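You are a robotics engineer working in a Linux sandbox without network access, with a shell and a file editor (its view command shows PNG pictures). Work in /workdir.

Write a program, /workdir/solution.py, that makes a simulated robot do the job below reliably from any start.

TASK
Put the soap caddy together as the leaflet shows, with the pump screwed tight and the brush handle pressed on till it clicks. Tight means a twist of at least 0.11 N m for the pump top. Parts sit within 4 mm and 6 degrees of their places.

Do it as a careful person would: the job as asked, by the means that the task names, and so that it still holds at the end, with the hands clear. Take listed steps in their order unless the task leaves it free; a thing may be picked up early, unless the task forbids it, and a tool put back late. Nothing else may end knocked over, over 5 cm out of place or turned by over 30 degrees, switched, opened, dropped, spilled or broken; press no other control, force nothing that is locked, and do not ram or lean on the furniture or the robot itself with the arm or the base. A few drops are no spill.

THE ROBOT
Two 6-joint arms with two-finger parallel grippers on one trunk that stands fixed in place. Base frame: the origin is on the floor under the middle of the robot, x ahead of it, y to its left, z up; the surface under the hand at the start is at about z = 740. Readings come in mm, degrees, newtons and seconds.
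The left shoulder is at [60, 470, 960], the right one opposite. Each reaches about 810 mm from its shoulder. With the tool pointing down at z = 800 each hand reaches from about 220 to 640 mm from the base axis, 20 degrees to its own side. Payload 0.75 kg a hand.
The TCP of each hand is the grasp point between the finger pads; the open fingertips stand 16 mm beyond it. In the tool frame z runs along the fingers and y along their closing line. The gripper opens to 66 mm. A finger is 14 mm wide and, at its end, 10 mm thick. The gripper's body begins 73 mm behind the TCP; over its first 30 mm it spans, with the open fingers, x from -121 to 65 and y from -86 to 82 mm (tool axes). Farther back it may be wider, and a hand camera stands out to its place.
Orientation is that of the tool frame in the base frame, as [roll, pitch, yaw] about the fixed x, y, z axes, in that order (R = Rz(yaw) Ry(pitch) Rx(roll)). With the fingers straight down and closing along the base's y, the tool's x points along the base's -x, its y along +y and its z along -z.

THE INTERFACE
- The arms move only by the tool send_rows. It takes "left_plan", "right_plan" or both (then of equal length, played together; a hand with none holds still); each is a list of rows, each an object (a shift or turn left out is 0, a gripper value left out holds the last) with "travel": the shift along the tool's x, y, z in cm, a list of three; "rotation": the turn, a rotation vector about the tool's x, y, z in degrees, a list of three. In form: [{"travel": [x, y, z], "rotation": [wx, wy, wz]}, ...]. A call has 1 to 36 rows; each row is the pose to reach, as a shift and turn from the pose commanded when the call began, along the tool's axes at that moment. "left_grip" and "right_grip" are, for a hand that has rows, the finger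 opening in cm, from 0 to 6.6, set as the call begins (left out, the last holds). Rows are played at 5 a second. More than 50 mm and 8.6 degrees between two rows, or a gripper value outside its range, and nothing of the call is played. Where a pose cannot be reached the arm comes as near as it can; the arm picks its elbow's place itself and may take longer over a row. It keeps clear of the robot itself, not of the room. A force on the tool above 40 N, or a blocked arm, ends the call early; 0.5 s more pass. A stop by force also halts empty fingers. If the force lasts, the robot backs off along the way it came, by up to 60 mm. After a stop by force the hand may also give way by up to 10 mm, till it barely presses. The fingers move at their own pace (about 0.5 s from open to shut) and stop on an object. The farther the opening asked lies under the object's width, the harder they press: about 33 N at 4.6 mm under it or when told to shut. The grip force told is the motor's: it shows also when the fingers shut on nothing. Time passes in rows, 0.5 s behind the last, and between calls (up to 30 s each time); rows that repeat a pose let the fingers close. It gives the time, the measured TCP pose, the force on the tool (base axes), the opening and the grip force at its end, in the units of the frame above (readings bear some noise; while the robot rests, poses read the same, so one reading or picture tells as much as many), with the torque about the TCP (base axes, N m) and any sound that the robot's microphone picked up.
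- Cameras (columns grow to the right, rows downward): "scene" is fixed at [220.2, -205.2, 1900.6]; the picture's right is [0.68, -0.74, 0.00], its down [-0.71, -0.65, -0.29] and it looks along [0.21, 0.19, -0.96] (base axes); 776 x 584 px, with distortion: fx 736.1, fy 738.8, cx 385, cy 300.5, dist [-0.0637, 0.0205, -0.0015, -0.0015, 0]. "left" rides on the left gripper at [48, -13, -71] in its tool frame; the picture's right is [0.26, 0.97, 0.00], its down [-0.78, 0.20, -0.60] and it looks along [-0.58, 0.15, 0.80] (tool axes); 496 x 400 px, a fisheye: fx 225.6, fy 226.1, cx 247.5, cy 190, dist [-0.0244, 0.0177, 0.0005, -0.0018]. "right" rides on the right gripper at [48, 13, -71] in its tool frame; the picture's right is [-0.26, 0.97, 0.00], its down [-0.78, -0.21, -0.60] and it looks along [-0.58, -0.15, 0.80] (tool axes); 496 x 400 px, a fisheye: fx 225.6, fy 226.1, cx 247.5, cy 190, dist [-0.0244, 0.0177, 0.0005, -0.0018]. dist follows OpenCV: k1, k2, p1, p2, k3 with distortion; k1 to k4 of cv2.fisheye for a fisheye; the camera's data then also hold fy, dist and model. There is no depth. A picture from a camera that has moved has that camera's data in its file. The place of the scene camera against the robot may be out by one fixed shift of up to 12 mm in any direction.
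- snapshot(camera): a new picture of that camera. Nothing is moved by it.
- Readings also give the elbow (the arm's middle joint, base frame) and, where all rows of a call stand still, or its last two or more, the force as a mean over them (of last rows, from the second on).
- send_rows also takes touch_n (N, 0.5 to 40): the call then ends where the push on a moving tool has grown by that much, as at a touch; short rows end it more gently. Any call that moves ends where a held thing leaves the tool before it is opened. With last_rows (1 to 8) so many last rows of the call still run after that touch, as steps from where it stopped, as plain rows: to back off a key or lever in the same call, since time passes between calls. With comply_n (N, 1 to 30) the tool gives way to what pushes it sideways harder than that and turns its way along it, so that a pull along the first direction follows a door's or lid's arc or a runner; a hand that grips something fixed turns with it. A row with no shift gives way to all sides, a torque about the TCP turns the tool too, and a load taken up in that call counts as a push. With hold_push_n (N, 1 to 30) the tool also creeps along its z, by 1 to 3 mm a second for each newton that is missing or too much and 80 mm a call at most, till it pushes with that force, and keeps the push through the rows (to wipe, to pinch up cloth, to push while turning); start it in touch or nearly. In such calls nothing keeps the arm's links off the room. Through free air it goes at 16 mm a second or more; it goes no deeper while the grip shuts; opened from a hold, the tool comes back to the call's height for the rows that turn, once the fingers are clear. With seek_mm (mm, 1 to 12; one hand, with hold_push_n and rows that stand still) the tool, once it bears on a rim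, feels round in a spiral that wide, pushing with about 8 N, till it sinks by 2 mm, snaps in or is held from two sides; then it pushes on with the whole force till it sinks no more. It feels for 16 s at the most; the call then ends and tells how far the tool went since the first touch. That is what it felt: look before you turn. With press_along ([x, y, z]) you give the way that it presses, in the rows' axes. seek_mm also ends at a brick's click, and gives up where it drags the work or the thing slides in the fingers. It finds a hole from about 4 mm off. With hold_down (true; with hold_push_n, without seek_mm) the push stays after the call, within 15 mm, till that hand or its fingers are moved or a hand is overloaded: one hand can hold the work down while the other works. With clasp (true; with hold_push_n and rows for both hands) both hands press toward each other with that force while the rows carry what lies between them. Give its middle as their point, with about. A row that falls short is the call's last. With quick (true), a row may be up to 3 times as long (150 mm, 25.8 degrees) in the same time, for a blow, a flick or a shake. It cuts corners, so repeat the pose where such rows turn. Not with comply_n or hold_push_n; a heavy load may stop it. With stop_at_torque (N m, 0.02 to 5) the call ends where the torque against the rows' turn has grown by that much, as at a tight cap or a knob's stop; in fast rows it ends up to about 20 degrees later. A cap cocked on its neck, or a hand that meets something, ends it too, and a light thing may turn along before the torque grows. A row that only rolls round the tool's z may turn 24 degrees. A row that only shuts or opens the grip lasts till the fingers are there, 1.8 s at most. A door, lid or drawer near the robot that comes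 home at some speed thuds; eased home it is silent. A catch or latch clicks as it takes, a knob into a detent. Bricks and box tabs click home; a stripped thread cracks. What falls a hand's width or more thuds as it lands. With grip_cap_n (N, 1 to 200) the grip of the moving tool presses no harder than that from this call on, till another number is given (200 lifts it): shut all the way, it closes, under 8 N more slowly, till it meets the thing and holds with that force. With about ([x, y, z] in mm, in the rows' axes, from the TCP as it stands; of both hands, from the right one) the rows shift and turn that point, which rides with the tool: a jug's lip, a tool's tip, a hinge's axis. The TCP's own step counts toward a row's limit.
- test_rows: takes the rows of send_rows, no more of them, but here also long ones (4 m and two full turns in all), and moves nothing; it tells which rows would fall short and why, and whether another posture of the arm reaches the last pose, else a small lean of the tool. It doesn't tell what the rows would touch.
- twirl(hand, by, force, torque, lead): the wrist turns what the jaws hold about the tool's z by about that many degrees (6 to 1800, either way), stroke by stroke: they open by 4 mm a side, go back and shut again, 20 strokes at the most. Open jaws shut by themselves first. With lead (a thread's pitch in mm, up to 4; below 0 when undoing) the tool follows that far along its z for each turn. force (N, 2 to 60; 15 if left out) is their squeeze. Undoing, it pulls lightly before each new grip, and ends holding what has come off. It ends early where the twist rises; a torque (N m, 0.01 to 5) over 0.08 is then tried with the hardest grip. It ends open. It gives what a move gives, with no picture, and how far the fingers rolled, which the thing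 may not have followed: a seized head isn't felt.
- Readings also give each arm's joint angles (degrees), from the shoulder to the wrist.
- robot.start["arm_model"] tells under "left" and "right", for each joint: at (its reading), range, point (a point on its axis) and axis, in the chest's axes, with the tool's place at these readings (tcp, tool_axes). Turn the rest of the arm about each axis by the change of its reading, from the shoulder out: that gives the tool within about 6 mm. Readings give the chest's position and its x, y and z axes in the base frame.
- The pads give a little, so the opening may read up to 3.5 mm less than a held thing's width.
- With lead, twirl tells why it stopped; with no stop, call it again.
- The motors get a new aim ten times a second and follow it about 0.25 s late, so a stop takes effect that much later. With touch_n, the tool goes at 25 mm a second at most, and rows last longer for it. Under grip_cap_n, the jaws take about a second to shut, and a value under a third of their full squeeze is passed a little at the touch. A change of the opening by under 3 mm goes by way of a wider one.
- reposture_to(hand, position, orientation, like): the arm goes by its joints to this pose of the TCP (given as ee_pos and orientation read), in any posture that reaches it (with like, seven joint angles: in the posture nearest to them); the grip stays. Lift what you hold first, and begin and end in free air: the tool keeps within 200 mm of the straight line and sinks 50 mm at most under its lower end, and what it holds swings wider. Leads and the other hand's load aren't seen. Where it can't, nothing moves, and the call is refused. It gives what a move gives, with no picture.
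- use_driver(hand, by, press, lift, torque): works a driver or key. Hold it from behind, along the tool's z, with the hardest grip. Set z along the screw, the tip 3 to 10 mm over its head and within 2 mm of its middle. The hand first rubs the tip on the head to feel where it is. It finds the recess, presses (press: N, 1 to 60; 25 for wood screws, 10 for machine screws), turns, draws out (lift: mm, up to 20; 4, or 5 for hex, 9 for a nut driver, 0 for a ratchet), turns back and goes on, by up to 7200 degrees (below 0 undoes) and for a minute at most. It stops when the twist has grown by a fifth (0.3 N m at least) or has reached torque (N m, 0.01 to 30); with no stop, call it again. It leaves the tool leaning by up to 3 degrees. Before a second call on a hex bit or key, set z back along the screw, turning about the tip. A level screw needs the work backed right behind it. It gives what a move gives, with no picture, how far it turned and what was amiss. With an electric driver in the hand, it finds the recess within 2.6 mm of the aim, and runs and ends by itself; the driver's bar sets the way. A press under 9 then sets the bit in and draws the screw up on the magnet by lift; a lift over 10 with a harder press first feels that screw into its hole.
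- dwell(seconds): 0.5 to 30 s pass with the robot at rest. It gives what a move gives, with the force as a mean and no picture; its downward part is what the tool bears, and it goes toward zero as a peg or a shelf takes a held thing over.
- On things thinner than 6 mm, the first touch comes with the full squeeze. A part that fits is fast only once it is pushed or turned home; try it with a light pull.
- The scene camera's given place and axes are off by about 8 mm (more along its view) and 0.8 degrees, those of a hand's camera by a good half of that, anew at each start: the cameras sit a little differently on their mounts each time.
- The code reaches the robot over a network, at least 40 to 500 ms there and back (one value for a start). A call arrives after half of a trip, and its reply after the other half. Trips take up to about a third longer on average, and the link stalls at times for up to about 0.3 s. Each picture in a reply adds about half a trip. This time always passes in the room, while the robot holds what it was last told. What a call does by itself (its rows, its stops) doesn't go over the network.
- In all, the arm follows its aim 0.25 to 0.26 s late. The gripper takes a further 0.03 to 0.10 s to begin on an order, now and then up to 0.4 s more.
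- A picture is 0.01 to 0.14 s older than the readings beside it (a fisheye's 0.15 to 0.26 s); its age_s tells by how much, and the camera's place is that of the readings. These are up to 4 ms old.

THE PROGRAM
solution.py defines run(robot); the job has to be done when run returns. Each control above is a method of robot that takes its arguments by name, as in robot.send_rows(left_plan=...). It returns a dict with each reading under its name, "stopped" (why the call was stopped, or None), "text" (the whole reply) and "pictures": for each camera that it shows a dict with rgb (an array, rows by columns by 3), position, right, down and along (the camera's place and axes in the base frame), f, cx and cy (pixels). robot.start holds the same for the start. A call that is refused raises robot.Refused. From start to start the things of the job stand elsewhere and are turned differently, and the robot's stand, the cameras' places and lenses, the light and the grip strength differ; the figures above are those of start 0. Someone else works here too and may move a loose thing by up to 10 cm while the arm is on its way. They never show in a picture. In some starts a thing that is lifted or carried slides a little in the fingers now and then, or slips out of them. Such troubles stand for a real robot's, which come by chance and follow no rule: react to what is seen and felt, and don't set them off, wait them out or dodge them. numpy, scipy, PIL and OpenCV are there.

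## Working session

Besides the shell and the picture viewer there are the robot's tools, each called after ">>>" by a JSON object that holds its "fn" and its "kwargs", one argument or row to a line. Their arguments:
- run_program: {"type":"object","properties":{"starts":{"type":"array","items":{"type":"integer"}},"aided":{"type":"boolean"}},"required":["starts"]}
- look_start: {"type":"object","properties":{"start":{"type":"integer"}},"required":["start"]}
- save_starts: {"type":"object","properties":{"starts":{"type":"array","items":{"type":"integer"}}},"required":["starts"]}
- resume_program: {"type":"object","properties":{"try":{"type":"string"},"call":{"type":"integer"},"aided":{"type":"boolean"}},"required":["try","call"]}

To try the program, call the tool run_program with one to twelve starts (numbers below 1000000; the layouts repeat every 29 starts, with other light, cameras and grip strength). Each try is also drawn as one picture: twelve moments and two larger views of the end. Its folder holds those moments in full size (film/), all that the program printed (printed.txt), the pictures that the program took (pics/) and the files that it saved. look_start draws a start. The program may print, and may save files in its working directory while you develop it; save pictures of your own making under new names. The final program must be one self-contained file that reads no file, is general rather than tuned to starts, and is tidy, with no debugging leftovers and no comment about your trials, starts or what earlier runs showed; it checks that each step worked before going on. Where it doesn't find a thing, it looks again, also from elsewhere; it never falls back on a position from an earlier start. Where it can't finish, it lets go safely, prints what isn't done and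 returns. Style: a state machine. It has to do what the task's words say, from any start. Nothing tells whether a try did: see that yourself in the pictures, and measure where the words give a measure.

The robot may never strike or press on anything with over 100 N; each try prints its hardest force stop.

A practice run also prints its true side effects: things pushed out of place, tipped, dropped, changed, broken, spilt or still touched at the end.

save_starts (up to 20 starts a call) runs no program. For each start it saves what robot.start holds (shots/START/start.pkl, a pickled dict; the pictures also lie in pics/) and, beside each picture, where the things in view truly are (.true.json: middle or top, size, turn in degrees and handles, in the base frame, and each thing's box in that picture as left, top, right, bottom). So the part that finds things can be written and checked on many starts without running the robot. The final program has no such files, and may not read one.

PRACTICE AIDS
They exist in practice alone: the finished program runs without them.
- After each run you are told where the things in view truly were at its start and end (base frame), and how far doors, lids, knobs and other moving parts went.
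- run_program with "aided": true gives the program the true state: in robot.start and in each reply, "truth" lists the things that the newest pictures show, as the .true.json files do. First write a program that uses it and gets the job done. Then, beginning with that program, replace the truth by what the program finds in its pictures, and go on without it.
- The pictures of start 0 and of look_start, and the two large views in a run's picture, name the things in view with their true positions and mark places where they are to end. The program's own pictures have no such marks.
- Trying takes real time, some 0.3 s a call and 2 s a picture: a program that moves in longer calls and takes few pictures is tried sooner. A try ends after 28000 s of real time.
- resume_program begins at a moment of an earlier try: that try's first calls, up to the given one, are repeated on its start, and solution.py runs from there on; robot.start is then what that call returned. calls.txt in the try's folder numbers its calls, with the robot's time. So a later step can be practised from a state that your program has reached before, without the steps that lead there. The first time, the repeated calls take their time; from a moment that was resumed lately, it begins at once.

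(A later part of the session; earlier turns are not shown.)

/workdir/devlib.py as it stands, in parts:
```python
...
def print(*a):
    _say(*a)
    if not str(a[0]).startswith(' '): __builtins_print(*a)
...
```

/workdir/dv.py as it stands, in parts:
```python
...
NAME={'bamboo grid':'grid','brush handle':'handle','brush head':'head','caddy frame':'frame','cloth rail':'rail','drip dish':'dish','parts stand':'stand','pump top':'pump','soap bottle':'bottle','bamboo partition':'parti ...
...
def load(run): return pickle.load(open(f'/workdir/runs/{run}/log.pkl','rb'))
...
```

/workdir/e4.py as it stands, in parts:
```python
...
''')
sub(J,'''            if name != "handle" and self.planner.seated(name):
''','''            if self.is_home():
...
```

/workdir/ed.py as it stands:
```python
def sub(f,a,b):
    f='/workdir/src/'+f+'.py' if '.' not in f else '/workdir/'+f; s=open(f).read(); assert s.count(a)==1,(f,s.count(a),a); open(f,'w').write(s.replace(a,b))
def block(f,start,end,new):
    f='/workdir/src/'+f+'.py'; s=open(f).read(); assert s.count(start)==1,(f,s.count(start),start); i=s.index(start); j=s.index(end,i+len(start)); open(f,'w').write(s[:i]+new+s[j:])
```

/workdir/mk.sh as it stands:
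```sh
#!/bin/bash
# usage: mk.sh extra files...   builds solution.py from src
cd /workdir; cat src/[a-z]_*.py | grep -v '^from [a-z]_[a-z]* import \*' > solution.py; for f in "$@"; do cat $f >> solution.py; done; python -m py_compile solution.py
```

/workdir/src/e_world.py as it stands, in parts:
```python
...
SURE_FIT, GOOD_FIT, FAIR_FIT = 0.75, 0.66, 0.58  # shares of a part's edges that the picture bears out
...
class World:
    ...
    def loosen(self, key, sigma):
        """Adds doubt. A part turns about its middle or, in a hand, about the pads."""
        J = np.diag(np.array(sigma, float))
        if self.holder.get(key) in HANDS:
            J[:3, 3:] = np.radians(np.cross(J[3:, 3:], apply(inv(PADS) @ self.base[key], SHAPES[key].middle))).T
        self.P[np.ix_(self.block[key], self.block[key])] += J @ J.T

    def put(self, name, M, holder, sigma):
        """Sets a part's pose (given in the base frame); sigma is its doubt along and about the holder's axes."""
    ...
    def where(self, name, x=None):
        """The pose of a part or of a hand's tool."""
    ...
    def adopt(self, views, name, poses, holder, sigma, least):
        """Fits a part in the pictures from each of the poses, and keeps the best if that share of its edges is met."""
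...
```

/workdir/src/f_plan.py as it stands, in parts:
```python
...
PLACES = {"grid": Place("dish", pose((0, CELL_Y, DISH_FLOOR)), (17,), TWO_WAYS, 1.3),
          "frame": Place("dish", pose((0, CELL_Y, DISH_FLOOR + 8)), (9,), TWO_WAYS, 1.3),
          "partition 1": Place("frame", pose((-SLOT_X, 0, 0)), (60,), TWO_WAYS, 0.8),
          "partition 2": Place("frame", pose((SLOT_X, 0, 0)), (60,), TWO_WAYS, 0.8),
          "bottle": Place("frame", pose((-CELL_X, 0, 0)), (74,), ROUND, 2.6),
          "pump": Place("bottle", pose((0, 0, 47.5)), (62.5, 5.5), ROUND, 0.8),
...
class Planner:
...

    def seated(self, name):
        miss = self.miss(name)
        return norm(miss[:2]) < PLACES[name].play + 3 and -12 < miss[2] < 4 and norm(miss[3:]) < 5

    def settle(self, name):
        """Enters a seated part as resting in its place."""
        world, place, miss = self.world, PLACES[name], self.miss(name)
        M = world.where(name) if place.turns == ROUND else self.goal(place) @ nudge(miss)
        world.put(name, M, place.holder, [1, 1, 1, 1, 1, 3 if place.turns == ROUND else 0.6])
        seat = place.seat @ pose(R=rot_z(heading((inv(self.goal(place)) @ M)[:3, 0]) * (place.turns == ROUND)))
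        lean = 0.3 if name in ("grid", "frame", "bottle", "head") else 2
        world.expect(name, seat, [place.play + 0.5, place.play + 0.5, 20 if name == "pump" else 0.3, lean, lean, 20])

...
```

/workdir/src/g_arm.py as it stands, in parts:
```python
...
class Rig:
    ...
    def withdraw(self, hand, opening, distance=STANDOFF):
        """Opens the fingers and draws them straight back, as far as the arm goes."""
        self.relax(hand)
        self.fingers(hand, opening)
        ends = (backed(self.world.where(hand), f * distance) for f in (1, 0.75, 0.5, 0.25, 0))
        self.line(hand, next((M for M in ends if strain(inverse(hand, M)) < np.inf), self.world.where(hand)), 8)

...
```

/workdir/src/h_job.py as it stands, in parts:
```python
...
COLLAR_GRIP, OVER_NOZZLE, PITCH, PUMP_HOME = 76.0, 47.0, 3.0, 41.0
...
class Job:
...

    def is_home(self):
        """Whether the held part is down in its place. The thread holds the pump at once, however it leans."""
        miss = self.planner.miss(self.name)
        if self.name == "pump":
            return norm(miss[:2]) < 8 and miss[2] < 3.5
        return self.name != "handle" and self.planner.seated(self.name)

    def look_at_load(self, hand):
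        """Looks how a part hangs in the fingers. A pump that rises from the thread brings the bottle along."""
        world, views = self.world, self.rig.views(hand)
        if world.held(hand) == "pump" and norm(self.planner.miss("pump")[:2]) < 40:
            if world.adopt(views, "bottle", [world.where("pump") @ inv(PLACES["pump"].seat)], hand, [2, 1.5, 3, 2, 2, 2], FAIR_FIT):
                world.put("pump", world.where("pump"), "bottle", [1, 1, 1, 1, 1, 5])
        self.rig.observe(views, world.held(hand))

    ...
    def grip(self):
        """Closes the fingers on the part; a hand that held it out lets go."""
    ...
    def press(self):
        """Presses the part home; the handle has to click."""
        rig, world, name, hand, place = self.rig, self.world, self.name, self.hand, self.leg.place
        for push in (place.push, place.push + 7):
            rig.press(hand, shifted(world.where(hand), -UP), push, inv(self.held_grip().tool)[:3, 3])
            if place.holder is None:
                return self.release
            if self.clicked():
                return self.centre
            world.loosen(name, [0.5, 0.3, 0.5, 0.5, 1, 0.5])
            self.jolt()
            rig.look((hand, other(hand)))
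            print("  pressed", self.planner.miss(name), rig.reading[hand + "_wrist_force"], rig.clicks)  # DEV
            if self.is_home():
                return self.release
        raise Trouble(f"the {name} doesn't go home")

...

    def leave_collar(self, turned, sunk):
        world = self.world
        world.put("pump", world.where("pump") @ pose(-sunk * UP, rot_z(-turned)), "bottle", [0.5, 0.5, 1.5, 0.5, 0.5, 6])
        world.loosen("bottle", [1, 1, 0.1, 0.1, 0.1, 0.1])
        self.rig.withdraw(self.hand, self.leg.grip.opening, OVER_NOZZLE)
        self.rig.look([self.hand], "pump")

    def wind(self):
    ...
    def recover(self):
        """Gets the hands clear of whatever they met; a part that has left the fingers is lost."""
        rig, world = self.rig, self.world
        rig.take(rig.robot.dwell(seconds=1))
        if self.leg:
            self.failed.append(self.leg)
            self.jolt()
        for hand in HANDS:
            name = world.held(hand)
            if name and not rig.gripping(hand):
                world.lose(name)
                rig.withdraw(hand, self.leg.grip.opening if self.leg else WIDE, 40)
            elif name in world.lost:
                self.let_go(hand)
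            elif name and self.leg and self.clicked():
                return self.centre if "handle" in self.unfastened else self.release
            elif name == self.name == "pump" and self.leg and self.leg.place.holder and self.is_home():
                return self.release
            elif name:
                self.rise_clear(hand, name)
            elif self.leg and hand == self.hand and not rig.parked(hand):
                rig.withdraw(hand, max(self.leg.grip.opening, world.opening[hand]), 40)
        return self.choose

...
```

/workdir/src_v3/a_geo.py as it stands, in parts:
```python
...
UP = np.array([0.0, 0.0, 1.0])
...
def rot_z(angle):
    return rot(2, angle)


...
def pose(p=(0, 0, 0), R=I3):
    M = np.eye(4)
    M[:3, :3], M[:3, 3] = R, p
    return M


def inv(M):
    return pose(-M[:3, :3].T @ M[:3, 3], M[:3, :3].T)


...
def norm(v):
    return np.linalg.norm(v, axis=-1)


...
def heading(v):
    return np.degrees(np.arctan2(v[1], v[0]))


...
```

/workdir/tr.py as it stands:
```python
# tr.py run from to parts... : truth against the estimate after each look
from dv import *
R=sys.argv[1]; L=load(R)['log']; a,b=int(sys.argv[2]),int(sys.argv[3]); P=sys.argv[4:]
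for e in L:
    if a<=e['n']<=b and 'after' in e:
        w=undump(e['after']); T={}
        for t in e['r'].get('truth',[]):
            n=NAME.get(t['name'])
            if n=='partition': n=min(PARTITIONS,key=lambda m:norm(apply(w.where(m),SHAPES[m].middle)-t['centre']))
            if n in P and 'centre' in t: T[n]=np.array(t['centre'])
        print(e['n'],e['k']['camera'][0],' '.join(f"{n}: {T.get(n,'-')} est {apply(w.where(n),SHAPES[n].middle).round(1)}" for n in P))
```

>>> {"fn": "resume_program", "kwargs": {
  "try": "032_start3",
  "call": 303,
  "aided": true
}}

```text
start 3: the program ran to its end; ended at 1318 s after 228 calls; force stops 0; side effects: none; picture: runs/036_start3/film.png
truly, at the start (base frame, mm): drip dish middle [407.0, 53.0, 758.0], turned -92.0 degrees; bamboo grid middle [547.0, 68.0, 744.0], turned -94.0 degrees; caddy frame middle [547.0, 291.0, 770.0], turned 97.0 degrees; bamboo partition middle [628.0, -82.0, 785.0], turned -95.0 degrees; bamboo partition middle [624.0, -127.0, 785.0], turned -95.0 degrees; soap bottle middle [477.0, -118.0, 795.0], turned -9.0 degrees; brush head middle [391.0, -158.0, 761.0], turned -164.0 degrees; cloth rail middle [374.0, 305.0, 747.0], turned -85.0 degrees; pump top middle [662.0, -218.0, 756.0], turned 45.0 degrees; brush handle middle [514.0, -218.0, 767.0], turned -120.0 degrees; teal mailer left inner wall middle [363.0, -356.0, 741.0], turned to 0.0 degrees (shut 90.0, open 0.0); teal mailer left wall top middle [363.0, -390.0, 741.0], turned to 0.0 degrees (shut 90.0, open 0.0); teal mailer left outer wall middle [363.0, -425.0, 741.0], turned to -0.0 degrees (shut 90.0, open 0.0); teal mailer left front ear middle [274.0, -434.0, 741.0], turned to -0.0 degrees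 (shut 90.0, open 0.0); teal mailer left back ear middle [452.0, -434.0, 741.0], turned to 0.0 degrees (shut 90.0, open 0.0); parts stand middle [624.0, -132.0, 781.0], turned -95.0 degrees
truly, at the end (base frame, mm): drip dish middle [407.0, 53.0, 758.0], turned -92.0 degrees; bamboo grid middle [393.0, 53.0, 754.0], turned -92.0 degrees; caddy frame middle [394.0, 54.0, 788.0], turned 88.0 degrees; bamboo partition middle [392.0, 13.0, 795.0], turned -92.0 degrees; bamboo partition middle [395.0, 95.0, 795.0], turned -92.0 degrees; soap bottle middle [397.0, 124.0, 813.0], turned -123.0 degrees; brush head middle [391.0, -158.0, 761.0], turned -164.0 degrees; cloth rail middle [374.0, 305.0, 747.0], turned -85.0 degrees; pump top middle [394.0, 113.0, 847.0], turned -14.0 degrees; brush handle middle [514.0, -218.0, 767.0], turned -120.0 degrees; parts stand middle [623.0, -132.0, 781.0], turned -96.0 degrees; check valve middle [350.0, 467.0, 754.0], turned -90.0 degrees; hose nozzle middle [455.0, 490.0, 762.0], turned -90.0 degrees; leaflet middle [782.0, 103.0, 873.0], turned -91.0 degrees; check valve middle [350.0, 515.0, 754.0], turned -90.0 degrees; teal mailer left inner wall middle [363.0, -356.0, 741.0], turned to 0.0 degrees (shut 90.0, open 0.0)
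truly, parts that move: teal mailer left inner wall turns from 90 (shut) to 0 (open) degrees: 0 at the start, 0 to 0 on the way, 0 at the end; teal mailer left wall top turns from 90 (shut) to 0 (open) degrees: 0 at the start, 0 to 0 on the way, 0 at the end; teal mailer left outer wall turns from 90 (shut) to 0 (open) degrees: -0 at the start, -0 to -0 on the way, -0 at the end; teal mailer left front ear turns from 90 (shut) to 0 (open) degrees: -0 at the start, -0 to -0 on the way, -0 at the end; teal mailer left back ear turns from 90 (shut) to 0 (open) degrees: 0 at the start, 0 to 0 on the way, 0 at the end; teal mailer front wall turns from 90 (shut) to 0 (open) degrees: 0 at the start, 0 to 0 on the way, 0 at the end; teal mailer left lid wing turns from 90 (shut) to 0 (open) degrees: 0 at the start, 0 to 0 on the way, 0 at the end; teal mailer tuck flap turns from 90 (shut) to 0 (open) degrees: -0 at the start, -0 to -0 on the way, -0 at the end
In insert: the bottle isn't where it should be
In insert: the bottle isn't where it should be
calls 531 real 868 {'dwell': 20, 'snapshot': 73, 'send_rows': 587} 16:13:38 MB 306 cpu 191
```

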